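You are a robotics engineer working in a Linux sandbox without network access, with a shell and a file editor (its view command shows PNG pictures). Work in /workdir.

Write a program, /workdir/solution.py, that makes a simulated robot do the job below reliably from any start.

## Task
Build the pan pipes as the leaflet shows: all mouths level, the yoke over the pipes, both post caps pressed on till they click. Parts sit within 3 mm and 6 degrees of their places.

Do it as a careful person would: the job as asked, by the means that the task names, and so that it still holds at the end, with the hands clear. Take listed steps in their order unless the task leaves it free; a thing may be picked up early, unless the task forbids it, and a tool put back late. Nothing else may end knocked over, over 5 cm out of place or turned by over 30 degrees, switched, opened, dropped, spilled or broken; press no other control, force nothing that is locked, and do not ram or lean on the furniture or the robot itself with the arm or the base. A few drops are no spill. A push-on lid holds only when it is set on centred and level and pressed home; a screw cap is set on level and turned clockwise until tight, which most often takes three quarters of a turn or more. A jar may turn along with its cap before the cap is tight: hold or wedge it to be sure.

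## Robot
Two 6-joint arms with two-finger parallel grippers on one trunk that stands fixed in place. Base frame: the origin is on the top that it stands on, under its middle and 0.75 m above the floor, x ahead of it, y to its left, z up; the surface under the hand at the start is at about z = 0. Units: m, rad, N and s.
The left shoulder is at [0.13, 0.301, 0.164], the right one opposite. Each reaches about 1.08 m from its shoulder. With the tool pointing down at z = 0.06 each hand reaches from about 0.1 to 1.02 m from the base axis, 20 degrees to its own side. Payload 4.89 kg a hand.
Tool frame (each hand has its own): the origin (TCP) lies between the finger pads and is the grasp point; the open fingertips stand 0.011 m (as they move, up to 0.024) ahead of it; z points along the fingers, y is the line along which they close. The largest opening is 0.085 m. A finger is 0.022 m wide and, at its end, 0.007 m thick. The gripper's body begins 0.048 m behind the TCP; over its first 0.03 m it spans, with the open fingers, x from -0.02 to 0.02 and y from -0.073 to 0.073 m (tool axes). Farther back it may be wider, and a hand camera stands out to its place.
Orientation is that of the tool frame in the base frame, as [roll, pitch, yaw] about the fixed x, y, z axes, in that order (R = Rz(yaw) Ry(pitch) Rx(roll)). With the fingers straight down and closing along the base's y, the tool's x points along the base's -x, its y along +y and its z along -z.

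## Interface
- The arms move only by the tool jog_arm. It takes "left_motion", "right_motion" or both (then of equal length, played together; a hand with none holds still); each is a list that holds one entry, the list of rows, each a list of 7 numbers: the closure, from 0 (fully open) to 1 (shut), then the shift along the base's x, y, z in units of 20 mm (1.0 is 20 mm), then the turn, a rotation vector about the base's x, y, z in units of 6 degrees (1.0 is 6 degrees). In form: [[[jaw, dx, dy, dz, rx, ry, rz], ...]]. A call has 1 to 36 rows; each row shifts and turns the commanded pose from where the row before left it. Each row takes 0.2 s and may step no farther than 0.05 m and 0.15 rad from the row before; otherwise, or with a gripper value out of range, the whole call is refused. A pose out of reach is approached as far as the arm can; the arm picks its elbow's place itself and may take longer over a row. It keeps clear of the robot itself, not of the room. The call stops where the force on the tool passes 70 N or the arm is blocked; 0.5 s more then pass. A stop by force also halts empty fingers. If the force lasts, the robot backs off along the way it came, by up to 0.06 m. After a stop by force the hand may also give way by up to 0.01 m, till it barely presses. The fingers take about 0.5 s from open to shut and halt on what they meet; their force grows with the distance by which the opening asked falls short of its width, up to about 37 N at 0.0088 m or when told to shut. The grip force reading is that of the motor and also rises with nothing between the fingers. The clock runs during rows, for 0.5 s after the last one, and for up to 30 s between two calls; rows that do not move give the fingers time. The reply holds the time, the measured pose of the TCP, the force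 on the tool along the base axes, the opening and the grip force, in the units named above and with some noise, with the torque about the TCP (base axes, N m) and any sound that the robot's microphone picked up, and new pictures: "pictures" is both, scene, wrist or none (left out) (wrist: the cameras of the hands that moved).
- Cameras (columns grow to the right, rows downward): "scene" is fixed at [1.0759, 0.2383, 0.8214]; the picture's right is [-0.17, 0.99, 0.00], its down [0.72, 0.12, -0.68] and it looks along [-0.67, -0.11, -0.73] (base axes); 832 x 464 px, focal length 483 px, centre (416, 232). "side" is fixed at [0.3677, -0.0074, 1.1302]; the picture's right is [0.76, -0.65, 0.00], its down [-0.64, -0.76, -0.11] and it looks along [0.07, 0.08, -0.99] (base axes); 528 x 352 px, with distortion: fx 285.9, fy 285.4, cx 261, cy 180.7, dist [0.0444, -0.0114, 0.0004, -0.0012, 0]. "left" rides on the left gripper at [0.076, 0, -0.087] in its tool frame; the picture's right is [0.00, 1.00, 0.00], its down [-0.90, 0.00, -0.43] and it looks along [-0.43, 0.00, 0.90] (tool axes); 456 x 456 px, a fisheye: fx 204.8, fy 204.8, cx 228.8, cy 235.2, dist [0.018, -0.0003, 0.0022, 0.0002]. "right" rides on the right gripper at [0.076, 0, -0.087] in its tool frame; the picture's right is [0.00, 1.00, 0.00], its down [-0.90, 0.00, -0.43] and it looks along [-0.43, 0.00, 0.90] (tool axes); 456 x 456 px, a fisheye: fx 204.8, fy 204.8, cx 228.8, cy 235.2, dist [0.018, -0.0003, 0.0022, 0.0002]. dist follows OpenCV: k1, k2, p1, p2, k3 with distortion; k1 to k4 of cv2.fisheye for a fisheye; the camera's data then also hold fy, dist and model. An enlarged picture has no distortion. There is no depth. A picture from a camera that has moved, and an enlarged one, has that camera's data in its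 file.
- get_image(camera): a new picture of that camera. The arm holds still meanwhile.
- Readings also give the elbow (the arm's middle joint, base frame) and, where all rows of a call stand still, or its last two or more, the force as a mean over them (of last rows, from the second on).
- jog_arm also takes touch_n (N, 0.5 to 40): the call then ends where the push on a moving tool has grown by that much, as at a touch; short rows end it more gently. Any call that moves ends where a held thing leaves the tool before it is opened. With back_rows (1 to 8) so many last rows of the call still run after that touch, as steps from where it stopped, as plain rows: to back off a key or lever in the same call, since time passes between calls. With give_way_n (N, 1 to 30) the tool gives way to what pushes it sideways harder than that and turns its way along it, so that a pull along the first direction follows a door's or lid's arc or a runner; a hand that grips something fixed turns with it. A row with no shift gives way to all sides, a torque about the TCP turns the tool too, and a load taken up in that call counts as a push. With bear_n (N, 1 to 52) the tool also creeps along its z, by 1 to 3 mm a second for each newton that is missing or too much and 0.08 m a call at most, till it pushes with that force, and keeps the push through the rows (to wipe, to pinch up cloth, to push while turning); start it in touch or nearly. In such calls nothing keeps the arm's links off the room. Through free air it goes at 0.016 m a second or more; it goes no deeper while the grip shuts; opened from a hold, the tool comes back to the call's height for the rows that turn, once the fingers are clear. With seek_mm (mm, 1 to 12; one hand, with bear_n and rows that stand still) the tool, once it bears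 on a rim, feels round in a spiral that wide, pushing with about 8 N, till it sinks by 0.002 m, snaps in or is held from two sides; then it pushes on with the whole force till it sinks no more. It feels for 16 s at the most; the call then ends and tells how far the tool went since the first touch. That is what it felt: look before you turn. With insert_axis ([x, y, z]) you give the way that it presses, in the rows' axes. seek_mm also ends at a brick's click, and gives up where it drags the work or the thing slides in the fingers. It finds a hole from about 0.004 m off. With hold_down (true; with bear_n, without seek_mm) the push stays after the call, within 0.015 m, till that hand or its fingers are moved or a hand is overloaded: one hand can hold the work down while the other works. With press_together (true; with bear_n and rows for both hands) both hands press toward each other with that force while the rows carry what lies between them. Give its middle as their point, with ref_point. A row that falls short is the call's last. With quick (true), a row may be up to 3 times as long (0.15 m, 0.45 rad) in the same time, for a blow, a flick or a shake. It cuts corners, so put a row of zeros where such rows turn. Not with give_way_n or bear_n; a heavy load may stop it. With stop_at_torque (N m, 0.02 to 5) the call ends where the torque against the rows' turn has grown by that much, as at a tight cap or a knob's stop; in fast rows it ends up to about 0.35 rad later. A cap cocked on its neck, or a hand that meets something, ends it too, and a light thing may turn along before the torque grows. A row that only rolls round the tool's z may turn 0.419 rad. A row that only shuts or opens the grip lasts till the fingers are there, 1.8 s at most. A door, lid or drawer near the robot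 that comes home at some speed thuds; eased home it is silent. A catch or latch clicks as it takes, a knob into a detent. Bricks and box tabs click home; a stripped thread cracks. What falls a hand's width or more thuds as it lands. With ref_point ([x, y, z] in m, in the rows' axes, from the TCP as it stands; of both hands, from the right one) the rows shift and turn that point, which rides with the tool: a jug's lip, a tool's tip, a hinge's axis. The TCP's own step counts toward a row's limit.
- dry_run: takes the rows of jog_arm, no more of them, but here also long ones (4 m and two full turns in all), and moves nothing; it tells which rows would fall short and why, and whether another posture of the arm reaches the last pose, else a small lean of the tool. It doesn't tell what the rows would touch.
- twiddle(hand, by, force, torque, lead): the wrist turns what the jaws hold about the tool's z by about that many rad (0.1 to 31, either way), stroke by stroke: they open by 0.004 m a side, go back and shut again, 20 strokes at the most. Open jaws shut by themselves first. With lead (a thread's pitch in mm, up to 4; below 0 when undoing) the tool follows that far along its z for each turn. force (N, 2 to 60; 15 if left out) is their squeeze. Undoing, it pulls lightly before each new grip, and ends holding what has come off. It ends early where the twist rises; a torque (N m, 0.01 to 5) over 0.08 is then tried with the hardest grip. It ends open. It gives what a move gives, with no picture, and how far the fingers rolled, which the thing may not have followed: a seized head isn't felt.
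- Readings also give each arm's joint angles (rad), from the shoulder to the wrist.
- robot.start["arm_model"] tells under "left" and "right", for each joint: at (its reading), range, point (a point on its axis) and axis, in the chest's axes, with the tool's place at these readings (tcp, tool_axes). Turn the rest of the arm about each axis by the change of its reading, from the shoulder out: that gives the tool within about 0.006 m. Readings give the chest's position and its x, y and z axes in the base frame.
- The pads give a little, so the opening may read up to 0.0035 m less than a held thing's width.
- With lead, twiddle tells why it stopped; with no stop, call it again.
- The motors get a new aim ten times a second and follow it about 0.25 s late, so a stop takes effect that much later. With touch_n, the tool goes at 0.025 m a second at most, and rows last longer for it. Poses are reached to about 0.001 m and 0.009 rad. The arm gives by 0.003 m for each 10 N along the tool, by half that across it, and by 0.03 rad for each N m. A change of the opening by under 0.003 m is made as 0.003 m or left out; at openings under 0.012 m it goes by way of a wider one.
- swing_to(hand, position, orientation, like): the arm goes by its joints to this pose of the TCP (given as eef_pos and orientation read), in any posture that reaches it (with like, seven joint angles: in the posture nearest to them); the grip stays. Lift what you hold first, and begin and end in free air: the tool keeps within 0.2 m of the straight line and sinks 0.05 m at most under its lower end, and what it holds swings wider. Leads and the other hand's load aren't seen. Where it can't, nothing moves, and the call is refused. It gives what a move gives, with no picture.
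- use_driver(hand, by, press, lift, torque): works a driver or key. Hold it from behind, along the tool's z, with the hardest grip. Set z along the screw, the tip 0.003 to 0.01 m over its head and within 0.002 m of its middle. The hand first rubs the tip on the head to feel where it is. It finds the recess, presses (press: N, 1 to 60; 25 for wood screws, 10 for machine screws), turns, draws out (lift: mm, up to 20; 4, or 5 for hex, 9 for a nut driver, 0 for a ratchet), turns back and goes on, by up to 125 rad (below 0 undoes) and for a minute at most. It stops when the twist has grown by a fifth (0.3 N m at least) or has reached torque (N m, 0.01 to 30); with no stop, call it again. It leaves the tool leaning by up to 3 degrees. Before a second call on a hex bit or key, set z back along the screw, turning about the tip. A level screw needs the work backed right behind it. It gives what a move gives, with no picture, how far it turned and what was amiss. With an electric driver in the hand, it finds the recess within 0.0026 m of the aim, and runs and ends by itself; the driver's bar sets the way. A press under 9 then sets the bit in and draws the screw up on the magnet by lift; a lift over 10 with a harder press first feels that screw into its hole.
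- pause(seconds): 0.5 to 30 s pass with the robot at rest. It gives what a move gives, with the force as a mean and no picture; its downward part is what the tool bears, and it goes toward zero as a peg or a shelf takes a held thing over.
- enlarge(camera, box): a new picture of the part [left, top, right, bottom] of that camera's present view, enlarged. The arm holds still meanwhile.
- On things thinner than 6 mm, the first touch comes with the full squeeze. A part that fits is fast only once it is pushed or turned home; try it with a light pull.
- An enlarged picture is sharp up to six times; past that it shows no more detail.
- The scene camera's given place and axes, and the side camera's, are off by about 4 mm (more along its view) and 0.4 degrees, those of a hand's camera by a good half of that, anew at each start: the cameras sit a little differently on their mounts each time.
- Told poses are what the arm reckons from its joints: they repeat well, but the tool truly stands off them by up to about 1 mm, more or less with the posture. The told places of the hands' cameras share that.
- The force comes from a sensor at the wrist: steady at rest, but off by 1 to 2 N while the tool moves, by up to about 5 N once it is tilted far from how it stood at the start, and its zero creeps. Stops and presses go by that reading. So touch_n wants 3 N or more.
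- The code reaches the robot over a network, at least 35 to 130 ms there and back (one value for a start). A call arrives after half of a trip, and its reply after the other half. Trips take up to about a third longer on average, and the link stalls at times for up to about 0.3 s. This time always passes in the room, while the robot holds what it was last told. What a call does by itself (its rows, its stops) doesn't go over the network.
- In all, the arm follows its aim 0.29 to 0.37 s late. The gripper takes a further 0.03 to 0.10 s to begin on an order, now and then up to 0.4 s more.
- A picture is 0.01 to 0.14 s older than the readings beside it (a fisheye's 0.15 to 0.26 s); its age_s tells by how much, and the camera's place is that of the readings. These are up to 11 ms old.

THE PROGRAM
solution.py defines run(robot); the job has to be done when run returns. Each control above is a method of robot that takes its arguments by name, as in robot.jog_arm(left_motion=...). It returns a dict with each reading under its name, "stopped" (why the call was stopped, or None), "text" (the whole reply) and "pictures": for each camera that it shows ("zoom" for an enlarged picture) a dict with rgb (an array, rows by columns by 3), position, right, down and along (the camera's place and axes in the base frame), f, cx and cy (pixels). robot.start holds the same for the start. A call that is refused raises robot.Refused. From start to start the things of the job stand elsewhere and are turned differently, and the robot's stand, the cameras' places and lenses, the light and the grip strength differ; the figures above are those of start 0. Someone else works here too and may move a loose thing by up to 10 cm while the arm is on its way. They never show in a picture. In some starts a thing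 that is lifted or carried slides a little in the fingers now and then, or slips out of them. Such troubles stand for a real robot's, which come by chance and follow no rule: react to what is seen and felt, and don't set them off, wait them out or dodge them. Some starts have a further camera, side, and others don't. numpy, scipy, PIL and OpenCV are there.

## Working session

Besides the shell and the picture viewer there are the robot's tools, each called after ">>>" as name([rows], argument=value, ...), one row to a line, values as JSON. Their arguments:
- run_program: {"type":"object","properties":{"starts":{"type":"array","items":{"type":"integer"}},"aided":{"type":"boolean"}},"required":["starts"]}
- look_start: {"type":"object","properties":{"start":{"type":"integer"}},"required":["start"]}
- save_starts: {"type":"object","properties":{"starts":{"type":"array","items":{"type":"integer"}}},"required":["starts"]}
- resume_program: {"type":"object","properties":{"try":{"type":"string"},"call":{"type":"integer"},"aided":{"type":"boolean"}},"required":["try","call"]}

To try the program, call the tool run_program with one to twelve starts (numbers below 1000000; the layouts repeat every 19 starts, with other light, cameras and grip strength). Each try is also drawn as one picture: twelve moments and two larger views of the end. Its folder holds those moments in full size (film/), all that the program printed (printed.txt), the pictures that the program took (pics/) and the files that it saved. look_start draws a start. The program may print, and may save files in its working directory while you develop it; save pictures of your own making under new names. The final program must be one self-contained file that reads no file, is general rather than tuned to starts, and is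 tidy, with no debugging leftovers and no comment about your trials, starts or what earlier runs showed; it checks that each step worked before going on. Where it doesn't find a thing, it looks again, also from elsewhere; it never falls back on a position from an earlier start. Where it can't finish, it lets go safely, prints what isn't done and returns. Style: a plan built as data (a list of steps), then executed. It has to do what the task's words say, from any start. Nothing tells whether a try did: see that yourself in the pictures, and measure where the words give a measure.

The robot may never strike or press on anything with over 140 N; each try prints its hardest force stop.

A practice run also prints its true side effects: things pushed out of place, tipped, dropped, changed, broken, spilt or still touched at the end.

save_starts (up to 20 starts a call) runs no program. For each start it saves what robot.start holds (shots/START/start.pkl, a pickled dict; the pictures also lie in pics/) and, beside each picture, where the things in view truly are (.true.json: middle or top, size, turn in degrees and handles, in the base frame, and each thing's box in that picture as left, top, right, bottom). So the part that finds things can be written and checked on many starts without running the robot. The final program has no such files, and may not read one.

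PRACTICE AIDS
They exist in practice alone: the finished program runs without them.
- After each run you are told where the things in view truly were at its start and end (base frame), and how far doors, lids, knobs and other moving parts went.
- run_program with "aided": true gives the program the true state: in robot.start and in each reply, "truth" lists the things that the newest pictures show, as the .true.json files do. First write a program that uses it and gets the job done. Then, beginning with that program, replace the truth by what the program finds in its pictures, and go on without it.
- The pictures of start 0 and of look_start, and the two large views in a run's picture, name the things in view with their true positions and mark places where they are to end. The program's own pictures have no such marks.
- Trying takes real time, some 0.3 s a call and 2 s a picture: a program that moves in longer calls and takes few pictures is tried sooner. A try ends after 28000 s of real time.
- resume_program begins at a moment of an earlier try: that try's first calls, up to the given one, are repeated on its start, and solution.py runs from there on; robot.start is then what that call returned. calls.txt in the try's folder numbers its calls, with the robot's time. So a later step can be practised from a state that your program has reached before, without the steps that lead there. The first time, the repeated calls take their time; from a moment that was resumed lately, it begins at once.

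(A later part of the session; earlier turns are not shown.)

>>> run_program(starts=[88,70,71,72,73,74,75,76,77,78])

```text
start 88: the program ran to its end; ended at 607 s after 451 calls; force stops 0; side effects: none; picture: runs/034_start88/film.png
truly, at the start (base frame, m): do pipe middle [0.405, 0.52, 0.096], turned -90.0 degrees; re pipe middle [0.305, 0.1, 0.087], turned -90.0 degrees; mi pipe middle [0.305, 0.59, 0.079], turned -90.0 degrees; fa pipe middle [0.405, 0.03, 0.075], turned -90.0 degrees; sol pipe middle [0.305, 0.52, 0.069], turned -90.0 degrees; la pipe middle [0.305, -0.04, 0.063], turned -90.0 degrees; si pipe middle [0.305, 0.66, 0.057], turned -90.0 degrees; high do pipe middle [0.405, 0.1, 0.055], turned -90.0 degrees; high re pipe middle [0.405, 0.59, 0.051], turned -90.0 degrees; pipe yoke middle [0.215, 0.31, 0.025], turned -90.0 degrees; post cap middle [0.147, 0.316, 0.008], turned -9.0 degrees; post cap middle [0.379, 0.149, 0.017], turned -76.0 degrees; wireless charging pad middle [0.58, -0.02, 0.006], turned -90.0 degrees; wireless charging pad plug middle [0.745, -0.09, 0.075], turned -90.0 degrees; headphones middle [0.122, 0.945, 0.02], turned 100.0 degrees; battery charger plug middle [0.745, 0.15, 0.075], turned -90.0 degrees
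truly, at the end (base frame, m): do pipe middle [0.36, 0.392, 0.11], turned -90.0 degrees; re pipe middle [0.36, 0.371, 0.119], turned -90.0 degrees; mi pipe middle [0.36, 0.351, 0.127], turned -90.0 degrees; fa pipe middle [0.36, 0.33, 0.131], turned -90.0 degrees; sol pipe middle [0.36, 0.31, 0.137], turned -90.0 degrees; la pipe middle [0.361, 0.29, 0.143], turned -90.0 degrees; si pipe middle [0.36, 0.269, 0.148], turned -90.0 degrees; high do pipe middle [0.361, 0.249, 0.151], turned -90.0 degrees; high re pipe middle [0.36, 0.228, 0.155], turned -90.0 degrees; pipe yoke middle [0.361, 0.309, 0.159], turned -90.0 degrees; post cap middle [0.36, 0.204, 0.171], turned -24.0 degrees; post cap middle [0.36, 0.416, 0.171], turned -61.0 degrees; pan pipe frame middle [0.36, 0.31, 0.09], turned -90.0 degrees; rubber stamp middle [0.23, -0.85, 0.034], turned -90.0 degrees; pan pipe work board middle [0.325, 0.31, 0.016], turned -90.0 degrees; battery charger middle [0.578, 0.22, 0.014], turned -90.0 degrees
truly, parts that move: bar lamp arm turns from 0 (shut) to 50 (open) degrees: -0 at the start, -0 to -0 on the way, -0 at the end; bar lamp switch turns from 0 (shut) to 24 (open) degrees: -0 at the start, -0 to -0 on the way, -0 at the end; electric pencil sharpener start key slides from 0 (shut) to 3 (open) mm: -0 at the start, -0 to -0 on the way, -0 at the end; electric pencil sharpener shavings drawer slides from 0 (shut) to 70 (open) mm: 0 at the start, 0 to 0 on the way, 0 at the end; label printer battery cover turns from 0 (shut) to 115 (open) degrees: 0 at the start, 0 to 0 on the way, 0 at the end; label printer letter q key slides from 0 (shut) to 3 (open) mm: -0 at the start, -0 to -0 on the way, -0 at the end; label printer letter w key slides from 0 (shut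) to 3 (open) mm: -0 at the start, -0 to -0 on the way, -0 at the end; label printer letter a key slides from 0 (shut) to 3 (open) mm: -0 at the start, -0 to -0 on the way, -0 at the end

start 70: the program ran to its end; ended at 591 s after 355 calls; force stops 0; side effects: none; picture: runs/034_start70/film.png
truly, at the start (base frame, m): do pipe middle [0.405, 0.37, 0.096], turned -90.0 degrees; re pipe middle [0.305, -0.05, 0.087], turned -90.0 degrees; mi pipe middle [0.305, 0.44, 0.079], turned -90.0 degrees; fa pipe middle [0.405, -0.12, 0.075], turned -90.0 degrees; sol pipe middle [0.305, 0.37, 0.069], turned -90.0 degrees; la pipe middle [0.305, -0.19, 0.063], turned -90.0 degrees; si pipe middle [0.305, 0.51, 0.057], turned -90.0 degrees; high do pipe middle [0.405, -0.05, 0.055], turned -90.0 degrees; high re pipe middle [0.405, 0.44, 0.051], turned -90.0 degrees; pipe yoke middle [0.215, 0.16, 0.025], turned -90.0 degrees; post cap middle [0.184, 0.433, 0.017], turned -4.0 degrees; post cap middle [0.429, 0.19, 0.017], turned -79.0 degrees; bar lamp arm middle [0.475, 0.946, 0.322], turned to -0.0 degrees (shut 0.0, open 50.0); pan pipe frame middle [0.36, 0.16, 0.09], turned -90.0 degrees; bar lamp middle [0.475, 0.845, 0.142], turned 0.0 degrees; bar lamp switch middle [0.44, 0.845, 0.023], turned to -0.0 degrees (shut 0.0, open 24.0)
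truly, at the end (base frame, m): do pipe middle [0.361, 0.242, 0.11], turned -90.0 degrees; re pipe middle [0.361, 0.221, 0.119], turned -90.0 degrees; mi pipe middle [0.36, 0.201, 0.127], turned -90.0 degrees; fa pipe middle [0.36, 0.18, 0.131], turned -90.0 degrees; sol pipe middle [0.36, 0.159, 0.137], turned -90.0 degrees; la pipe middle [0.36, 0.139, 0.143], turned -90.0 degrees; si pipe middle [0.36, 0.119, 0.148], turned -90.0 degrees; high do pipe middle [0.36, 0.098, 0.151], turned -90.0 degrees; high re pipe middle [0.361, 0.078, 0.155], turned -90.0 degrees; pipe yoke middle [0.361, 0.159, 0.159], turned -90.0 degrees; post cap middle [0.361, 0.266, 0.171], turned -56.0 degrees; post cap middle [0.36, 0.054, 0.171], turned -77.0 degrees; pan pipe frame middle [0.361, 0.16, 0.09], turned -90.0 degrees; rubber stamp middle [0.23, -1.0, 0.034], turned -90.0 degrees; pan pipe work board middle [0.325, 0.16, 0.016], turned -90.0 degrees; record card middle [0.23, -0.867, 0.001], turned -86.0 degrees
truly, parts that move: bar lamp arm turns from 0 (shut) to 50 (open) degrees: -0 at the start, -0 to -0 on the way, -0 at the end; bar lamp switch turns from 0 (shut) to 24 (open) degrees: -0 at the start, -0 to -0 on the way, -0 at the end; card terminal three key slides from 0 (shut) to 3 (open) mm: -0 at the start, -0 to -0 on the way, -0 at the end; electric pencil sharpener start key slides from 0 (shut) to 3 (open) mm: -0 at the start, -0 to -0 on the way, -0 at the end; electric pencil sharpener shavings drawer slides from 0 (shut) to 70 (open) mm: 0 at the start, 0 to 0 on the way, 0 at the end; label printer battery cover turns from 0 (shut) to 115 (open) degrees: 0 at the start, 0 to 0 on the way, 0 at the end; label printer letter q key slides from 0 (shut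) to 3 (open) mm: -0 at the start, -0 to -0 on the way, -0 at the end; label printer letter w key slides from 0 (shut) to 3 (open) mm: -0 at the start, -0 to -0 on the way, -0 at the end

start 71: the program ran to its end; ended at 591 s after 339 calls; force stops 0; side effects: none; picture: runs/034_start71/film.png
truly, at the start (base frame, m): do pipe middle [0.405, 0.37, 0.096], turned -90.0 degrees; re pipe middle [0.305, -0.05, 0.087], turned -90.0 degrees; mi pipe middle [0.305, 0.44, 0.079], turned -90.0 degrees; fa pipe middle [0.405, -0.12, 0.075], turned -90.0 degrees; sol pipe middle [0.305, 0.37, 0.069], turned -90.0 degrees; la pipe middle [0.305, -0.19, 0.063], turned -90.0 degrees; si pipe middle [0.305, 0.51, 0.057], turned -90.0 degrees; high do pipe middle [0.405, -0.05, 0.055], turned -90.0 degrees; high re pipe middle [0.405, 0.44, 0.051], turned -90.0 degrees; pipe yoke middle [0.215, 0.16, 0.025], turned -90.0 degrees; post cap middle [0.331, 0.556, 0.017], turned 78.0 degrees; post cap middle [0.22, -0.221, 0.017], turned -52.0 degrees; bar lamp arm middle [0.475, 0.946, 0.322], turned to -0.0 degrees (shut 0.0, open 50.0); pan pipe frame middle [0.36, 0.16, 0.09], turned -90.0 degrees; bar lamp middle [0.475, 0.845, 0.142], turned 0.0 degrees; battery charger middle [0.578, 0.07, 0.014], turned -90.0 degrees
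truly, at the end (base frame, m): do pipe middle [0.362, 0.242, 0.11], turned -90.0 degrees; re pipe middle [0.362, 0.221, 0.119], turned -91.0 degrees; mi pipe middle [0.362, 0.2, 0.127], turned -90.0 degrees; fa pipe middle [0.361, 0.18, 0.131], turned -91.0 degrees; sol pipe middle [0.361, 0.159, 0.137], turned -91.0 degrees; la pipe middle [0.361, 0.139, 0.143], turned -83.0 degrees; si pipe middle [0.36, 0.118, 0.148], turned -90.0 degrees; high do pipe middle [0.36, 0.098, 0.151], turned -90.0 degrees; high re pipe middle [0.361, 0.078, 0.155], turned -90.0 degrees; pipe yoke middle [0.361, 0.159, 0.159], turned -90.0 degrees; post cap middle [0.36, 0.053, 0.171], turned 73.0 degrees; post cap middle [0.362, 0.265, 0.171], turned -55.0 degrees; pan pipe frame middle [0.361, 0.159, 0.09], turned -91.0 degrees; rubber stamp middle [0.23, -1.0, 0.034], turned -90.0 degrees; pan pipe work board middle [0.325, 0.16, 0.016], turned -90.0 degrees; record card middle [0.23, -0.867, 0.001], turned -86.0 degrees
truly, parts that move: bar lamp arm turns from 0 (shut) to 50 (open) degrees: -0 at the start, -0 to -0 on the way, -0 at the end; bar lamp switch turns from 0 (shut) to 24 (open) degrees: -0 at the start, -0 to -0 on the way, -0 at the end; electric pencil sharpener start key slides from 0 (shut) to 3 (open) mm: -0 at the start, -0 to -0 on the way, -0 at the end; electric pencil sharpener shavings drawer slides from 0 (shut) to 70 (open) mm: 0 at the start, 0 to 0 on the way, 0 at the end; label printer battery cover turns from 0 (shut) to 115 (open) degrees: 0 at the start, 0 to 0 on the way, 0 at the end; label printer letter q key slides from 0 (shut) to 3 (open) mm: -0 at the start, -0 to -0 on the way, -0 at the end; label printer letter w key slides from 0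 (shut) to 3 (open) mm: -0 at the start, -0 to -0 on the way, -0 at the end; label printer letter a key slides from 0 (shut) to 3 (open) mm: -0 at the start, -0 to -0 on the way, -0 at the end

start 72: the program ran to its end; ended at 617 s after 373 calls; force stops 0; side effects: none; picture: runs/034_start72/film.png
truly, at the start (base frame, m): do pipe middle [0.405, 0.52, 0.096], turned -90.0 degrees; re pipe middle [0.305, 0.1, 0.087], turned -90.0 degrees; mi pipe middle [0.305, 0.59, 0.079], turned -90.0 degrees; fa pipe middle [0.405, 0.03, 0.075], turned -90.0 degrees; sol pipe middle [0.305, 0.52, 0.069], turned -90.0 degrees; la pipe middle [0.305, -0.04, 0.063], turned -90.0 degrees; si pipe middle [0.305, 0.66, 0.057], turned -90.0 degrees; high do pipe middle [0.405, 0.1, 0.055], turned -90.0 degrees; high re pipe middle [0.405, 0.59, 0.051], turned -90.0 degrees; pipe yoke middle [0.215, 0.31, 0.025], turned -90.0 degrees; post cap middle [0.46, 0.366, 0.017], turned 125.0 degrees; post cap middle [0.425, -0.027, 0.017], turned -144.0 degrees; headphones middle [0.122, 0.945, 0.02], turned 100.0 degrees; bar lamp arm middle [0.475, 1.096, 0.322], turned to -0.0 degrees (shut 0.0, open 50.0); bar lamp middle [0.475, 0.995, 0.142], turned 0.0 degrees; bar lamp switch middle [0.44, 0.995, 0.023], turned to -0.0 degrees (shut 0.0, open 24.0)
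truly, at the end (base frame, m): do pipe middle [0.36, 0.392, 0.11], turned -90.0 degrees; re pipe middle [0.36, 0.372, 0.119], turned -90.0 degrees; mi pipe middle [0.36, 0.351, 0.127], turned -90.0 degrees; fa pipe middle [0.36, 0.331, 0.131], turned -91.0 degrees; sol pipe middle [0.36, 0.31, 0.137], turned -90.0 degrees; la pipe middle [0.361, 0.29, 0.143], turned -90.0 degrees; si pipe middle [0.36, 0.269, 0.148], turned -91.0 degrees; high do pipe middle [0.361, 0.248, 0.151], turned -90.0 degrees; high re pipe middle [0.36, 0.228, 0.155], turned -90.0 degrees; pipe yoke middle [0.36, 0.31, 0.159], turned -90.0 degrees; post cap middle [0.36, 0.416, 0.171], turned 76.0 degrees; post cap middle [0.36, 0.204, 0.171], turned -88.0 degrees; pan pipe frame middle [0.36, 0.31, 0.09], turned -90.0 degrees; rubber stamp middle [0.23, -0.85, 0.034], turned -90.0 degrees; pan pipe work board middle [0.325, 0.31, 0.016], turned -90.0 degrees; battery charger middle [0.578, 0.22, 0.014], turned -90.0 degrees
truly, parts that move: bar lamp arm turns from 0 (shut) to 50 (open) degrees: -0 at the start, -0 to -0 on the way, -0 at the end; bar lamp switch turns from 0 (shut) to 24 (open) degrees: -0 at the start, -0 to -0 on the way, -0 at the end; electric pencil sharpener start key slides from 0 (shut) to 3 (open) mm: -0 at the start, -0 to -0 on the way, -0 at the end; electric pencil sharpener shavings drawer slides from 0 (shut) to 70 (open) mm: 0 at the start, 0 to 0 on the way, 0 at the end; label printer battery cover turns from 0 (shut) to 115 (open) degrees: 0 at the start, 0 to 0 on the way, 0 at the end; label printer letter q key slides from 0 (shut) to 3 (open) mm: -0 at the start, -0 to -0 on the way, -0 at the end; label printer letter w key slides from 0 (shut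) to 3 (open) mm: -0 at the start, -0 to -0 on the way, -0 at the end; label printer letter a key slides from 0 (shut) to 3 (open) mm: -0 at the start, -0 to -0 on the way, -0 at the end

start 73: the program ran to its end; ended at 539 s after 330 calls; force stops 0; side effects: none; picture: runs/034_start73/film.png
truly, at the start (base frame, m): do pipe middle [0.405, 0.37, 0.096], turned -90.0 degrees; re pipe middle [0.305, -0.05, 0.087], turned -90.0 degrees; mi pipe middle [0.305, 0.44, 0.079], turned -90.0 degrees; fa pipe middle [0.405, -0.12, 0.075], turned -90.0 degrees; sol pipe middle [0.305, 0.37, 0.069], turned -90.0 degrees; la pipe middle [0.305, -0.19, 0.063], turned -90.0 degrees; si pipe middle [0.305, 0.51, 0.057], turned -90.0 degrees; high do pipe middle [0.405, -0.05, 0.055], turned -90.0 degrees; high re pipe middle [0.405, 0.44, 0.051], turned -90.0 degrees; pipe yoke middle [0.215, 0.16, 0.025], turned -90.0 degrees; post cap middle [0.435, 0.164, 0.017], turned 51.0 degrees; post cap middle [0.249, -0.012, 0.017], turned 6.0 degrees; pan pipe frame middle [0.36, 0.16, 0.09], turned -90.0 degrees; pan pipe work board middle [0.325, 0.16, 0.016], turned -90.0 degrees; battery charger middle [0.578, 0.07, 0.014], turned -90.0 degrees; electric pencil sharpener start key middle [0.555, 0.312, 0.112], slid to -0.0 (shut 0.0, open 0.003)
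truly, at the end (base frame, m): do pipe middle [0.36, 0.242, 0.11], turned -90.0 degrees; re pipe middle [0.36, 0.221, 0.119], turned -90.0 degrees; mi pipe middle [0.36, 0.201, 0.127], turned -90.0 degrees; fa pipe middle [0.36, 0.18, 0.131], turned -90.0 degrees; sol pipe middle [0.36, 0.16, 0.137], turned -90.0 degrees; la pipe middle [0.36, 0.139, 0.143], turned -90.0 degrees; si pipe middle [0.36, 0.119, 0.148], turned -90.0 degrees; high do pipe middle [0.36, 0.098, 0.151], turned -90.0 degrees; high re pipe middle [0.361, 0.078, 0.155], turned -90.0 degrees; pipe yoke middle [0.36, 0.16, 0.159], turned -90.0 degrees; post cap middle [0.36, 0.054, 0.171], turned 97.0 degrees; post cap middle [0.36, 0.266, 0.171], turned 6.0 degrees; pan pipe frame middle [0.36, 0.16, 0.09], turned -90.0 degrees; rubber stamp middle [0.23, -1.0, 0.034], turned -90.0 degrees; pan pipe work board middle [0.325, 0.16, 0.016], turned -90.0 degrees; record card middle [0.23, -0.867, 0.001], turned -86.0 degrees
truly, parts that move: electric pencil sharpener start key slides from 0 (shut) to 3 (open) mm: -0 at the start, -0 to -0 on the way, -0 at the end; electric pencil sharpener shavings drawer slides from 0 (shut) to 70 (open) mm: 0 at the start, 0 to 0 on the way, 0 at the end; label printer battery cover turns from 0 (shut) to 115 (open) degrees: 0 at the start, 0 to 0 on the way, 0 at the end; label printer letter q key slides from 0 (shut) to 3 (open) mm: -0 at the start, -0 to -0 on the way, -0 at the end; label printer letter w key slides from 0 (shut) to 3 (open) mm: -0 at the start, -0 to -0 on the way, -0 at the end; label printer letter a key slides from 0 (shut) to 3 (open) mm: -0 at the start, -0 to -0 on the way, -0 at the end; card terminal six key slides from 0 (shut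) to 3 (open) mm: -0 at the start, -0 to -0 on the way, -0 at the end; label printer letter z key slides from 0 (shut) to 3 (open) mm: -0 at the start, -0 to -0 on the way, -0 at the end

start 74: the program ran to its end; ended at 696 s after 444 calls; force stops 0; side effects: none; picture: runs/034_start74/film.png
truly, at the start (base frame, m): do pipe middle [0.405, 0.52, 0.096], turned -90.0 degrees; re pipe middle [0.305, 0.1, 0.087], turned -90.0 degrees; mi pipe middle [0.305, 0.59, 0.079], turned -90.0 degrees; fa pipe middle [0.405, 0.03, 0.075], turned -90.0 degrees; sol pipe middle [0.305, 0.52, 0.069], turned -90.0 degrees; la pipe middle [0.305, -0.04, 0.063], turned -90.0 degrees; si pipe middle [0.305, 0.66, 0.057], turned -90.0 degrees; high do pipe middle [0.405, 0.1, 0.055], turned -90.0 degrees; high re pipe middle [0.405, 0.59, 0.051], turned -90.0 degrees; pipe yoke middle [0.215, 0.31, 0.025], turned -90.0 degrees; post cap middle [0.321, 0.488, 0.017], turned 165.0 degrees; post cap middle [0.48, -0.034, 0.017], turned -133.0 degrees; headphones middle [0.122, 0.945, 0.02], turned 100.0 degrees; bar lamp arm middle [0.475, 1.096, 0.322], turned to -0.0 degrees (shut 0.0, open 50.0); label printer battery cover middle [0.351, -0.155, 0.032], turned to 0.0 degrees (shut 0.0, open 115.0); label printer letter q key middle [0.285, -0.132, 0.026], slid to -0.0 (shut 0.0, open 0.003)
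truly, at the end (base frame, m): do pipe middle [0.361, 0.392, 0.11], turned -90.0 degrees; re pipe middle [0.36, 0.372, 0.119], turned -90.0 degrees; mi pipe middle [0.361, 0.351, 0.127], turned -90.0 degrees; fa pipe middle [0.36, 0.33, 0.131], turned -76.0 degrees; sol pipe middle [0.361, 0.31, 0.137], turned -90.0 degrees; la pipe middle [0.36, 0.289, 0.143], turned -90.0 degrees; si pipe middle [0.361, 0.269, 0.148], turned -76.0 degrees; high do pipe middle [0.361, 0.248, 0.151], turned -90.0 degrees; high re pipe middle [0.361, 0.228, 0.155], turned -90.0 degrees; pipe yoke middle [0.361, 0.31, 0.159], turned -90.0 degrees; post cap middle [0.361, 0.416, 0.171], turned 116.0 degrees; post cap middle [0.361, 0.204, 0.171], turned -58.0 degrees; pan pipe frame middle [0.361, 0.31, 0.09], turned -90.0 degrees; rubber stamp middle [0.23, -0.85, 0.034], turned -90.0 degrees; pan pipe work board middle [0.325, 0.31, 0.016], turned -90.0 degrees; battery charger middle [0.578, 0.22, 0.014], turned -90.0 degrees
truly, parts that move: bar lamp arm turns from 0 (shut) to 50 (open) degrees: -0 at the start, -0 to -0 on the way, -0 at the end; label printer battery cover turns from 0 (shut) to 115 (open) degrees: 0 at the start, 0 to 0 on the way, 0 at the end; label printer letter q key slides from 0 (shut) to 3 (open) mm: -0 at the start, -0 to -0 on the way, -0 at the end; bar lamp switch turns from 0 (shut) to 24 (open) degrees: -0 at the start, -0 to -0 on the way, -0 at the end; electric pencil sharpener start key slides from 0 (shut) to 3 (open) mm: -0 at the start, -0 to -0 on the way, -0 at the end; electric pencil sharpener shavings drawer slides from 0 (shut) to 70 (open) mm: 0 at the start, 0 to 0 on the way, 0 at the end; label printer letter w key slides from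 0 (shut) to 3 (open) mm: -0 at the start, -0 to -0 on the way, -0 at the end; label printer letter a key slides from 0 (shut) to 3 (open) mm: -0 at the start, -0 to -0 on the way, -0 at the end

start 75: the program ran to its end; ended at 571 s after 328 calls; force stops 0; side effects: none; picture: runs/034_start75/film.png
truly, at the start (base frame, m): do pipe middle [0.405, 0.32, 0.096], turned -90.0 degrees; re pipe middle [0.305, -0.1, 0.087], turned -90.0 degrees; mi pipe middle [0.305, 0.39, 0.079], turned -90.0 degrees; fa pipe middle [0.405, -0.17, 0.075], turned -90.0 degrees; sol pipe middle [0.305, 0.32, 0.069], turned -90.0 degrees; la pipe middle [0.305, -0.24, 0.063], turned -90.0 degrees; si pipe middle [0.305, 0.46, 0.057], turned -90.0 degrees; high do pipe middle [0.405, -0.1, 0.055], turned -90.0 degrees; high re pipe middle [0.405, 0.39, 0.051], turned -90.0 degrees; pipe yoke middle [0.215, 0.11, 0.025], turned -90.0 degrees; post cap middle [0.182, 0.415, 0.017], turned 78.0 degrees; post cap middle [0.238, -0.032, 0.017], turned -41.0 degrees; pan pipe frame middle [0.36, 0.11, 0.09], turned -90.0 degrees; battery charger middle [0.578, 0.02, 0.014], turned -90.0 degrees; electric pencil sharpener start key middle [0.555, 0.262, 0.112], slid to -0.0 (shut 0.0, open 0.003); pan pipe work board middle [0.325, 0.11, 0.016], turned -90.0 degrees
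truly, at the end (base frame, m): do pipe middle [0.36, 0.192, 0.11], turned -90.0 degrees; re pipe middle [0.36, 0.171, 0.119], turned -90.0 degrees; mi pipe middle [0.36, 0.151, 0.127], turned -90.0 degrees; fa pipe middle [0.36, 0.13, 0.131], turned -90.0 degrees; sol pipe middle [0.36, 0.11, 0.137], turned -90.0 degrees; la pipe middle [0.36, 0.089, 0.143], turned -90.0 degrees; si pipe middle [0.36, 0.069, 0.148], turned -90.0 degrees; high do pipe middle [0.361, 0.049, 0.151], turned -90.0 degrees; high re pipe middle [0.36, 0.028, 0.155], turned -90.0 degrees; pipe yoke middle [0.36, 0.11, 0.159], turned -90.0 degrees; post cap middle [0.36, 0.216, 0.171], turned 25.0 degrees; post cap middle [0.36, 0.004, 0.171], turned -41.0 degrees; pan pipe frame middle [0.36, 0.11, 0.09], turned -90.0 degrees; record card middle [0.23, -0.917, 0.001], turned -86.0 degrees; card terminal six key middle [0.259, -0.784, 0.028], slid to -0.0 (shut 0.0, open 0.003); card terminal three key middle [0.28, -0.784, 0.028], slid to -0.0 (shut 0.0, open 0.003)
truly, parts that move: electric pencil sharpener start key slides from 0 (shut) to 3 (open) mm: -0 at the start, -0 to -0 on the way, -0 at the end; bar lamp arm turns from 0 (shut) to 50 (open) degrees: -0 at the start, -0 to -0 on the way, -0 at the end; electric pencil sharpener shavings drawer slides from 0 (shut) to 70 (open) mm: 0 at the start, 0 to 0 on the way, 0 at the end; label printer battery cover turns from 0 (shut) to 115 (open) degrees: 0 at the start, 0 to 0 on the way, 0 at the end; label printer letter q key slides from 0 (shut) to 3 (open) mm: -0 at the start, -0 to -0 on the way, -0 at the end; label printer letter w key slides from 0 (shut) to 3 (open) mm: -0 at the start, -0 to -0 on the way, -0 at the end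; label printer letter a key slides from 0 (shut) to 3 (open) mm: -0 at the start, -0 to -0 on the way, -0 at the end; card terminal six key slides from 0 (shut) to 3 (open) mm: -0 at the start, -0 to -0 on the way, -0 at the end

start 76: the program ran to its end; ended at 616 s after 358 calls; force stops 0; side effects: none; picture: runs/034_start76/film.png
truly, at the start (base frame, m): do pipe middle [0.405, 0.27, 0.096], turned -90.0 degrees; re pipe middle [0.305, -0.15, 0.087], turned -90.0 degrees; mi pipe middle [0.305, 0.34, 0.079], turned -90.0 degrees; fa pipe middle [0.405, -0.22, 0.075], turned -90.0 degrees; sol pipe middle [0.305, 0.27, 0.069], turned -90.0 degrees; la pipe middle [0.305, -0.29, 0.063], turned -90.0 degrees; si pipe middle [0.305, 0.41, 0.057], turned -90.0 degrees; high do pipe middle [0.405, -0.15, 0.055], turned -90.0 degrees; high re pipe middle [0.405, 0.34, 0.051], turned -90.0 degrees; pipe yoke middle [0.215, 0.06, 0.025], turned -90.0 degrees; post cap middle [0.371, 0.419, 0.017], turned 10.0 degrees; post cap middle [0.173, 0.074, 0.017], turned 159.0 degrees; battery charger plug middle [0.745, -0.1, 0.075], turned -90.0 degrees; battery charger middle [0.578, -0.03, 0.014], turned -90.0 degrees; bar lamp plug middle [0.745, 0.46, 0.075], turned -90.0 degrees; bar lamp cord middle [0.618, 0.565, 0.007]
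truly, at the end (base frame, m): do pipe middle [0.36, 0.143, 0.11], turned -90.0 degrees; re pipe middle [0.36, 0.122, 0.119], turned -108.0 degrees; mi pipe middle [0.36, 0.102, 0.127], turned -90.0 degrees; fa pipe middle [0.361, 0.081, 0.131], turned -90.0 degrees; sol pipe middle [0.36, 0.061, 0.137], turned -109.0 degrees; la pipe middle [0.464, 0.052, 0.063], turned -101.0 degrees; si pipe middle [0.305, 0.41, 0.057], turned -90.0 degrees; high do pipe middle [0.405, -0.15, 0.055], turned -90.0 degrees; high re pipe middle [0.405, 0.34, 0.051], turned -90.0 degrees; pipe yoke middle [0.215, 0.06, 0.025], turned -90.0 degrees; post cap middle [0.371, 0.419, 0.017], turned 10.0 degrees; post cap middle [0.173, 0.074, 0.017], turned 159.0 degrees; electric pencil sharpener start key middle [0.555, 0.212, 0.112], slid to -0.0 (shut 0.0, open 0.003); pan pipe frame middle [0.36, 0.061, 0.09], turned -90.0 degrees; card terminal six key middle [0.259, -0.834, 0.028], slid to -0.0 (shut 0.0, open 0.003); card terminal three key middle [0.28, -0.834, 0.028], slid to -0.0 (shut 0.0, open 0.003)
truly, parts that move: bar lamp arm turns from 0 (shut) to 50 (open) degrees: -0 at the start, -0 to -0 on the way, -0 at the end; electric pencil sharpener start key slides from 0 (shut) to 3 (open) mm: -0 at the start, -0 to -0 on the way, -0 at the end; electric pencil sharpener shavings drawer slides from 0 (shut) to 70 (open) mm: 0 at the start, 0 to 0 on the way, 0 at the end; label printer battery cover turns from 0 (shut) to 115 (open) degrees: 0 at the start, 0 to 0 on the way, 0 at the end; label printer letter q key slides from 0 (shut) to 3 (open) mm: -0 at the start, -0 to -0 on the way, -0 at the end; label printer letter w key slides from 0 (shut) to 3 (open) mm: -0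 at the start, -0 to -0 on the way, -0 at the end; label printer letter a key slides from 0 (shut) to 3 (open) mm: -0 at the start, -0 to -0 on the way, -0 at the end; card terminal six key slides from 0 (shut) to 3 (open) mm: -0 at the start, -0 to -0 on the way, -0 at the end

start 77: the program ran to its end; ended at 593 s after 375 calls; force stops 0; side effects: none; picture: runs/034_start77/film.png
truly, at the start (base frame, m): do pipe middle [0.405, 0.52, 0.096], turned -90.0 degrees; re pipe middle [0.305, 0.1, 0.087], turned -90.0 degrees; mi pipe middle [0.305, 0.59, 0.079], turned -90.0 degrees; fa pipe middle [0.405, 0.03, 0.075], turned -90.0 degrees; sol pipe middle [0.305, 0.52, 0.069], turned -90.0 degrees; la pipe middle [0.305, -0.04, 0.063], turned -90.0 degrees; si pipe middle [0.305, 0.66, 0.057], turned -90.0 degrees; high do pipe middle [0.405, 0.1, 0.055], turned -90.0 degrees; high re pipe middle [0.405, 0.59, 0.051], turned -90.0 degrees; pipe yoke middle [0.215, 0.31, 0.025], turned -90.0 degrees; post cap middle [0.283, 0.379, 0.017], turned -155.0 degrees; post cap middle [0.44, 0.188, 0.017], turned -69.0 degrees; headphones middle [0.122, 0.945, 0.02], turned 100.0 degrees; bar lamp arm middle [0.475, 1.096, 0.322], turned to -0.0 degrees (shut 0.0, open 50.0); label printer battery cover middle [0.351, -0.155, 0.032], turned to 0.0 degrees (shut 0.0, open 115.0); label printer letter q key middle [0.285, -0.132, 0.026], slid to -0.0 (shut 0.0, open 0.003)
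truly, at the end (base frame, m): do pipe middle [0.36, 0.392, 0.11], turned -81.0 degrees; re pipe middle [0.36, 0.371, 0.119], turned -90.0 degrees; mi pipe middle [0.36, 0.351, 0.127], turned -90.0 degrees; fa pipe middle [0.361, 0.331, 0.131], turned -74.0 degrees; sol pipe middle [0.361, 0.31, 0.137], turned -90.0 degrees; la pipe middle [0.36, 0.289, 0.143], turned -90.0 degrees; si pipe middle [0.36, 0.269, 0.148], turned -90.0 degrees; high do pipe middle [0.36, 0.248, 0.151], turned -73.0 degrees; high re pipe middle [0.36, 0.228, 0.155], turned -90.0 degrees; pipe yoke middle [0.361, 0.309, 0.159], turned -90.0 degrees; post cap middle [0.36, 0.204, 0.171], turned -158.0 degrees; post cap middle [0.36, 0.416, 0.171], turned -75.0 degrees; pan pipe frame middle [0.36, 0.31, 0.09], turned -90.0 degrees; rubber stamp middle [0.23, -0.85, 0.034], turned -90.0 degrees; pan pipe work board middle [0.325, 0.31, 0.016], turned -90.0 degrees; battery charger middle [0.578, 0.22, 0.014], turned -90.0 degrees
truly, parts that move: bar lamp arm turns from 0 (shut) to 50 (open) degrees: -0 at the start, -0 to -0 on the way, -0 at the end; label printer battery cover turns from 0 (shut) to 115 (open) degrees: 0 at the start, 0 to 0 on the way, 0 at the end; label printer letter q key slides from 0 (shut) to 3 (open) mm: -0 at the start, -0 to -0 on the way, -0 at the end; bar lamp switch turns from 0 (shut) to 24 (open) degrees: -0 at the start, -0 to -0 on the way, -0 at the end; electric pencil sharpener start key slides from 0 (shut) to 3 (open) mm: -0 at the start, -0 to -0 on the way, -0 at the end; electric pencil sharpener shavings drawer slides from 0 (shut) to 70 (open) mm: 0 at the start, 0 to 0 on the way, 0 at the end; label printer letter w key slides from 0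 (shut) to 3 (open) mm: -0 at the start, -0 to -0 on the way, -0 at the end; label printer letter a key slides from 0 (shut) to 3 (open) mm: -0 at the start, -0 to -0 on the way, -0 at the end

start 78: the program ran to its end; ended at 736 s after 427 calls; force stops 0; side effects: none; picture: runs/034_start78/film.png
truly, at the start (base frame, m): do pipe middle [0.405, 0.47, 0.096], turned -90.0 degrees; re pipe middle [0.305, 0.05, 0.087], turned -90.0 degrees; mi pipe middle [0.305, 0.54, 0.079], turned -90.0 degrees; fa pipe middle [0.405, -0.02, 0.075], turned -90.0 degrees; sol pipe middle [0.305, 0.47, 0.069], turned -90.0 degrees; la pipe middle [0.305, -0.09, 0.063], turned -90.0 degrees; si pipe middle [0.305, 0.61, 0.057], turned -90.0 degrees; high do pipe middle [0.405, 0.05, 0.055], turned -90.0 degrees; high re pipe middle [0.405, 0.54, 0.051], turned -90.0 degrees; pipe yoke middle [0.215, 0.26, 0.025], turned -90.0 degrees; post cap middle [0.436, 0.494, 0.017], turned -14.0 degrees; post cap middle [0.359, -0.053, 0.017], turned -99.0 degrees; electric pencil sharpener start key middle [0.555, 0.412, 0.112], slid to -0.0 (shut 0.0, open 0.003); electric pencil sharpener middle [0.59, 0.4, 0.055], turned -90.0 degrees; pan pipe frame middle [0.36, 0.26, 0.09], turned -90.0 degrees; electric pencil sharpener shavings drawer middle [0.579, 0.4, 0.019], slid to 0.0 (shut 0.0, open 0.07)
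truly, at the end (base frame, m): do pipe middle [0.36, 0.342, 0.11], turned -90.0 degrees; re pipe middle [0.36, 0.322, 0.119], turned -90.0 degrees; mi pipe middle [0.36, 0.302, 0.127], turned -81.0 degrees; fa pipe middle [0.36, 0.281, 0.131], turned -90.0 degrees; sol pipe middle [0.36, 0.261, 0.137], turned -75.0 degrees; la pipe middle [0.36, 0.24, 0.143], turned -90.0 degrees; si pipe middle [0.36, 0.219, 0.149], turned -79.0 degrees; high do pipe middle [0.36, 0.199, 0.151], turned -90.0 degrees; high re pipe middle [0.466, 0.193, 0.051], turned -78.0 degrees; pipe yoke middle [0.215, 0.26, 0.025], turned -90.0 degrees; post cap middle [0.436, 0.494, 0.017], turned -14.0 degrees; post cap middle [0.359, -0.053, 0.017], turned -99.0 degrees; pan pipe frame middle [0.36, 0.261, 0.09], turned -90.0 degrees; rubber stamp middle [0.23, -0.9, 0.034], turned -90.0 degrees; electric pencil sharpener start key middle [0.555, 0.412, 0.112], slid to -0.0 (shut 0.0, open 0.003); battery charger front bay spring middle [0.575, 0.195, 0.024], slid to -0.0 (shut 0.0, open 0.003)
truly, parts that move: electric pencil sharpener start key slides from 0 (shut) to 3 (open) mm: -0 at the start, -0 to -0 on the way, -0 at the end; electric pencil sharpener shavings drawer slides from 0 (shut) to 70 (open) mm: 0 at the start, 0 to 0 on the way, 0 at the end; battery charger front bay spring slides from 0 (shut) to 3 (open) mm: -0 at the start, -0 to -0 on the way, -0 at the end; battery charger back bay spring slides from 0 (shut) to 3 (open) mm: -0 at the start, -0 to -0 on the way, -0 at the end; label printer battery cover turns from 0 (shut) to 115 (open) degrees: 0 at the start, 0 to 0 on the way, 0 at the end; label printer letter q key slides from 0 (shut) to 3 (open) mm: -0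 at the start, -0 to -0 on the way, -0 at the end; label printer letter w key slides from 0 (shut) to 3 (open) mm: -0 at the start, -0 to -0 on the way, -0 at the end; label printer letter a key slides from 0 (shut) to 3 (open) mm: -0 at the start, -0 to -0 on the way, -0 at the end
```

```bash
cd /workdir; sed -n '/^STEP 6/,$p' runs/034_start76/log.txt | cut -c1-170 | head -70
```

```text
STEP 6 set in the sol pipe 245.1
 grasp sol pipe 270 0 0.12 9.0 38.0
  spot [0.8 0.5 0. ] -0.3 0.54 1.0
  spot [ 0.1 -0.1  0. ] -0.0 0.39 1.0
 width 0.0155 43.2 [-0.3 -0.7  0.7]
 held 9 [-0.4  0.2  0.9] [-8.9  3.7 -0. ] [-0.9 -0.9  0.9] 0.8 0.0155 0 0
 held 10 [ 0.3 -2.5  3. ] [21.   1.6 -0. ] [0.1 0.  3. ] 0.94 0.0155 0 0
  frame [ 0.2 -0.   0. ] 0.98
 miss [ 0.  -0.2 -0. ]
 after [359.9  59.2  80.8] 3.2 None [ 0.1 -0.8  2.9]
 after [359.8  59.3  80.7] 3.1 None [-0.4 -0.3  5.5]
   again [-0.2  0.  -2.1]
  spot [-0.1  0.   0. ] -0.3 0.55 1.0
STEP 7 set in the la pipe 285.9
 grasp la pipe 270 0 0.12 9.0 38.0
  spot [ 0.2 -0.1  0. ] -0.8 0.53 1.0
  spot [-0.1 -0.   0. ] -0.2 0.26 1.0
 width 0.0155 42.7 [ 0.  -0.6  0.5]
 held 11 [ 0.1 -0.5  0.3] [-1.8  2.5 -0. ] [-0.1 -0.7  0.3] 0.81 0.0155 0 0
 held 12 [ 0.2 -1.7  3.5] [19.   2.3 -0. ] [-0.1  0.3  3.5] 0.91 0.0153 0 0
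  frame [0.1 0.3 0. ] 0.97
 miss [ 0.2 -0.2 -0. ]
 after [359.   39.5 107.3] 17.8 None [-0.1 -2.1  1. ]
 held 13 [-0.2 -0.7  0.5] [-9.4  0.9  0. ] [-0.3 -1.7  0.5] 0.9 0.0153 0 0
  frame [-0.2 -0.3  0. ] 0.97
 miss [-0.6  0.2 -0. ]
 miss [-0.4  0.1 -0. ]
 after [359.6  39.3 110.2] 20.7 None [-0.2 -2.7  3. ]
 held 14 [ 0.1 -0.1  0.5] [ 0.9 -1.   0. ] [ 0.2 -0.   0.5] 0.91 0.0153 0 0
  frame [0.  0.4 0. ] 0.95
 miss [-0.4  0.9 -0. ]
 miss [-0.5  0.9 -0. ]
 after [359.3  40.4 110.3] 20.7 None [-0.1 -1.5  3.4]
Trying to set in the la pipe: the la pipe did not go in.
find frame [359.  60.   0.] -89.95896719461747 0.1367137
frame [359.2  60.4   0. ] -90.06949834088503 0.85
 held 15 [ 0.1  1.  -1.2] [-22.1   1.4   0. ] [-0.  -1.4 -1.2] 0.77 0.0153 0 0
 held 16 [ 0.1  0.  -0.1] [ 0.2 -2.1  0. ] [ 0.3  0.1 -0.1] 0.92 0.0153 0 0
  frame [ 0.3 -0.2  0. ] 0.97
 miss [-0.3 -0.2 -0. ]
 after [359.5  39.5 109.9] 20.3 None [ 0.  -2.6  3.3]
 held 17 [ 0.1 -0.4  0.2] [-0.4  0.1  0. ] [ 0.1 -0.4  0.2] 0.88 0.0153 0 0
  frame [-0.1  0.   0. ] 0.98
 miss [ 0.4 -0.8 -0. ]
 miss [ 0.4 -0.7 -0. ]
 after [359.8  38.  108.7] 19.1 None [-0.4 -2.1  1.3]
 held 18 [0.1 0.6 0.1] [-4.1  1.3 -0. ] [-0.1  0.1  0.1] 0.9 0.0153 0 0
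  frame [0.2 0.2 0. ] 0.97
 miss [ 0.5  0.2 -0. ]
 after [359.6  39.4 109.9] 20.4 None [-0.2 -3.2  3.3]
Trying to set in the la pipe: the la pipe did not go in.
find frame [359.  60.   0.] -89.95896719461747 0.13616337
frame [359.6  60.5   0. ] -90.07808316520517 0.88
 held 19 [ 0.3 -2.3 -1.3] [13.4  3.9  0. ] [-0.1 -0.8 -1.2] 0.81 0.0153 0 0
 held 20 [-0.3  0.7 -0.4] [-5.4 -1.1  0. ] [-0.2  0.2 -0.4] 0.91 0.0153 0 0
  frame [-0.1  0.1  0. ] 0.96
   again [ 0.  -0.3  2.5]
   again [ 0.2 -0.3  2.3]
   again [ 0.5 -0.7  2. ]
Trying to set in the la pipe: the left hand fell short: out of reach.
   again [-0.3  0.5 -3.5]
find frame [359.  60.   0.] -89.95896719461747 0.13635546
frame [359.6  60.6   0. ] -90.12221601929242 0.88
 held 21 [ 0.2  0.9 -0.9] [-7.1  0.3 -0. ] [ 0.2  0.2 -0.9] 0.76 0.0153 0 0
 held 22 [ 0.2 -0.8  0.5] [ 5.7  0.3 -0. ] [ 0.1 -0.2  0.5] 0.91 0.0153 0 0
  frame [ 0.1 -0.2  0. ] 0.98
   again [ 0.2 -0.1  2.6]
   again [ 0.6 -0.2  2.6]
   again [ 0.4 -0.3  2.5]
Trying to set in the la pipe: the left hand fell short: out of reach.
```

```bash
cd /workdir && sed -n '/^STEP 8/,$p' runs/034_start78/log.txt | cut -c1-170 | head -70
```

```text
STEP 8 set in the si pipe 319.9
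 grasp si pipe 270 0 0.12 9.0 38.0
  spot [-0.3 -1.   0. ] -0.8 0.59 1.0
  spot [0.1 0.4 0. ] 0.2 0.39 1.0
 width 0.0156 20.6 [0.3 0.1 0.8]
 held 13 [-0.3 -1.3  1.3] [ 4.  -0.3  0. ] [-0.3 -0.9  1.3] 0.78 0.0151 0 0
 held 14 [ 0.1 -1.7  2.4] [12.7  1.7  0. ] [-0.  -0.5  2.4] 0.9 0.0151 0 0
  frame [ 0.1 -0.   0. ] 1.0
 miss [ 0.3 -0.1 -0. ]
 after [360.2 218.3 118.8] 18.6 None [-0.1  0.4  0.4]
 held 15 [-0.1 -0.2  0.4] [-4.7  2.4  0. ] [-0.3 -0.6  0.4] 0.87 0.0151 0 0
  frame [-0.1 -0.   0. ] 0.97
 miss [ 0.   0.6 -0. ]
 miss [-0.2  0.6 -0. ]
 after [360.  219.5 113.4] 13.2 None [-0.4  0.1  0.9]
 after [360.1 219.7 104.4] 4.2 None [-0.1 -0.3  6.2]
 after [360.1 219.6 104.4] 4.2 None [0.1 0.  3.5]
  spot [0.4 0.1 0. ] -0.3 0.59 1.0
STEP 9 set in the high do pipe 378.6
 grasp high do pipe 270 0 0.12 9.0 38.0
  spot [ 0.1  0.2 -0. ] -0.5 0.5 1.0
  spot [-0.2  0.1  0. ] 0.3 0.23 1.0
 width 0.0156 21.5 [ 0.3 -0.5  0.7]
 held 16 [ 0.6 -1.2  1.3] [-0.3  0.  -0. ] [ 0.6 -1.2  1.3] 0.81 0.0156 0 0
 held 17 [ 0.1 -2.1  2.5] [16.9  2.9  0. ] [-0.2 -0.5  2.5] 0.88 0.0156 0 0
  frame [ 0.2 -0.1  0. ] 0.96
 miss [-0.1  0.1 -0. ]
 after [359.9 198.1 119.2] 14.2 None [0.1 0.  1. ]
 after [360.3 197.8 108.6] 3.6 None [-1.1  0.5  6.1]
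 after [360.3 197.7 108.6] 3.6 None [-0.2  0.   3.2]
  spot [0.4 0.  0. ] -0.2 0.58 1.0
STEP 10 set in the high re pipe 421.2
 grasp high re pipe 270 0 0.13 9.0 38.0
  spot [-0.4  0.2  0. ] -0.5 0.52 1.0
  spot [-0.   0.1  0. ] 0.2 0.31 1.0
 width 0.0156 20.8 [-0.2  0.1  0.6]
 held 18 [ 0.3 -1.1  1.4] [-1.3  1.7 -0. ] [ 0.2 -1.2  1.4] 0.81 0.0156 0 0
 held 19 [ 0.6 -2.   2.5] [16.5  3.   0. ] [ 0.3 -0.6  2.5] 0.9 0.0156 0 0
  frame [0.3 0.2 0. ] 0.96
 miss [-0.1 -0.1 -0. ]
 after [360.7 178.  134.4] 20.4 None [ 0.2 -1.5  2.8]
 held 20 [-0.1 -0.4  0.7] [-4.9  0.2 -0. ] [-0.2 -0.8  0.7] 0.83 0.0156 0 0
  frame [-0.3  0.3  0. ] 0.92
 miss [ 0.3  0.5 -0. ]
 after [359.9 177.9 134.9] 20.9 None [0.1 0.6 2.5]
 held 21 [0.1 0.7 0.3] [-21.6   2.1   0. ] [-0.1 -1.1  0.3] 0.9 0.0156 0 0
  frame [0.1 0.  0. ] 0.97
   again [-0.1  0.6  2. ]
 miss [-0.1 -0.3 -0. ]
 after [360.5 178.7 135.9] 21.9 None [0.4 0.  5.5]
Trying to set in the high re pipe: the high re pipe did not go in.
find frame [360.7 260.    0. ] -90.14009566054663 0.13613361
frame [360.3 260.2   0. ] -90.09482186004183 0.86
 held 22 [-0.3  1.6 -2.1] [-3.3 -3.1  0. ] [ 0.   1.3 -2.1] 0.78 0.0156 0 0
 held 23 [ 0.2 -0.8  0.5] [ 9.4  1.5 -0. ] [ 0.1 -0.   0.5] 0.89 0.0156 0 0
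  frame [ 0.1 -0.1  0. ] 0.87
 miss [ 0.2 -0.5  0. ]
 after [360.  177.8 130.5] 16.5 None [0.8 0.3 0.1]
 held 24 [ 0.1 -0.4  0.5] [-7.9  1.3 -0. ] [-0.  -1.   0.5] 0.86 0.0156 0 0
  frame [-0.1 -0.   0. ] 0.96
 miss [ 0.3 -0.5 -0. ]
 miss [-0.6  0.2 -0. ]
 after [359.8 177.5 133.3] 19.3 None [ 0.3 -0.6  3.7]
 held 25 [-0.1 -0.5  0.4] [ 3.3 -2.  -0. ] [ 0.1 -0.2  0.4] 0.89 0.0151 0 0
  frame [-0.1  0.2  0. ] 0.92
 miss [ 0.2  0.1 -0. ]
 after [360.2 177.8 133.8] 19.8 None [-0.5 -2.3  6.1]
Trying to set in the high re pipe: the high re pipe did not go in.
find frame [360.7 260.    0. ] -90.14009566054663 0.13571332
frame [360.2 260.1   0. ] -90.16614877271657 0.89
```

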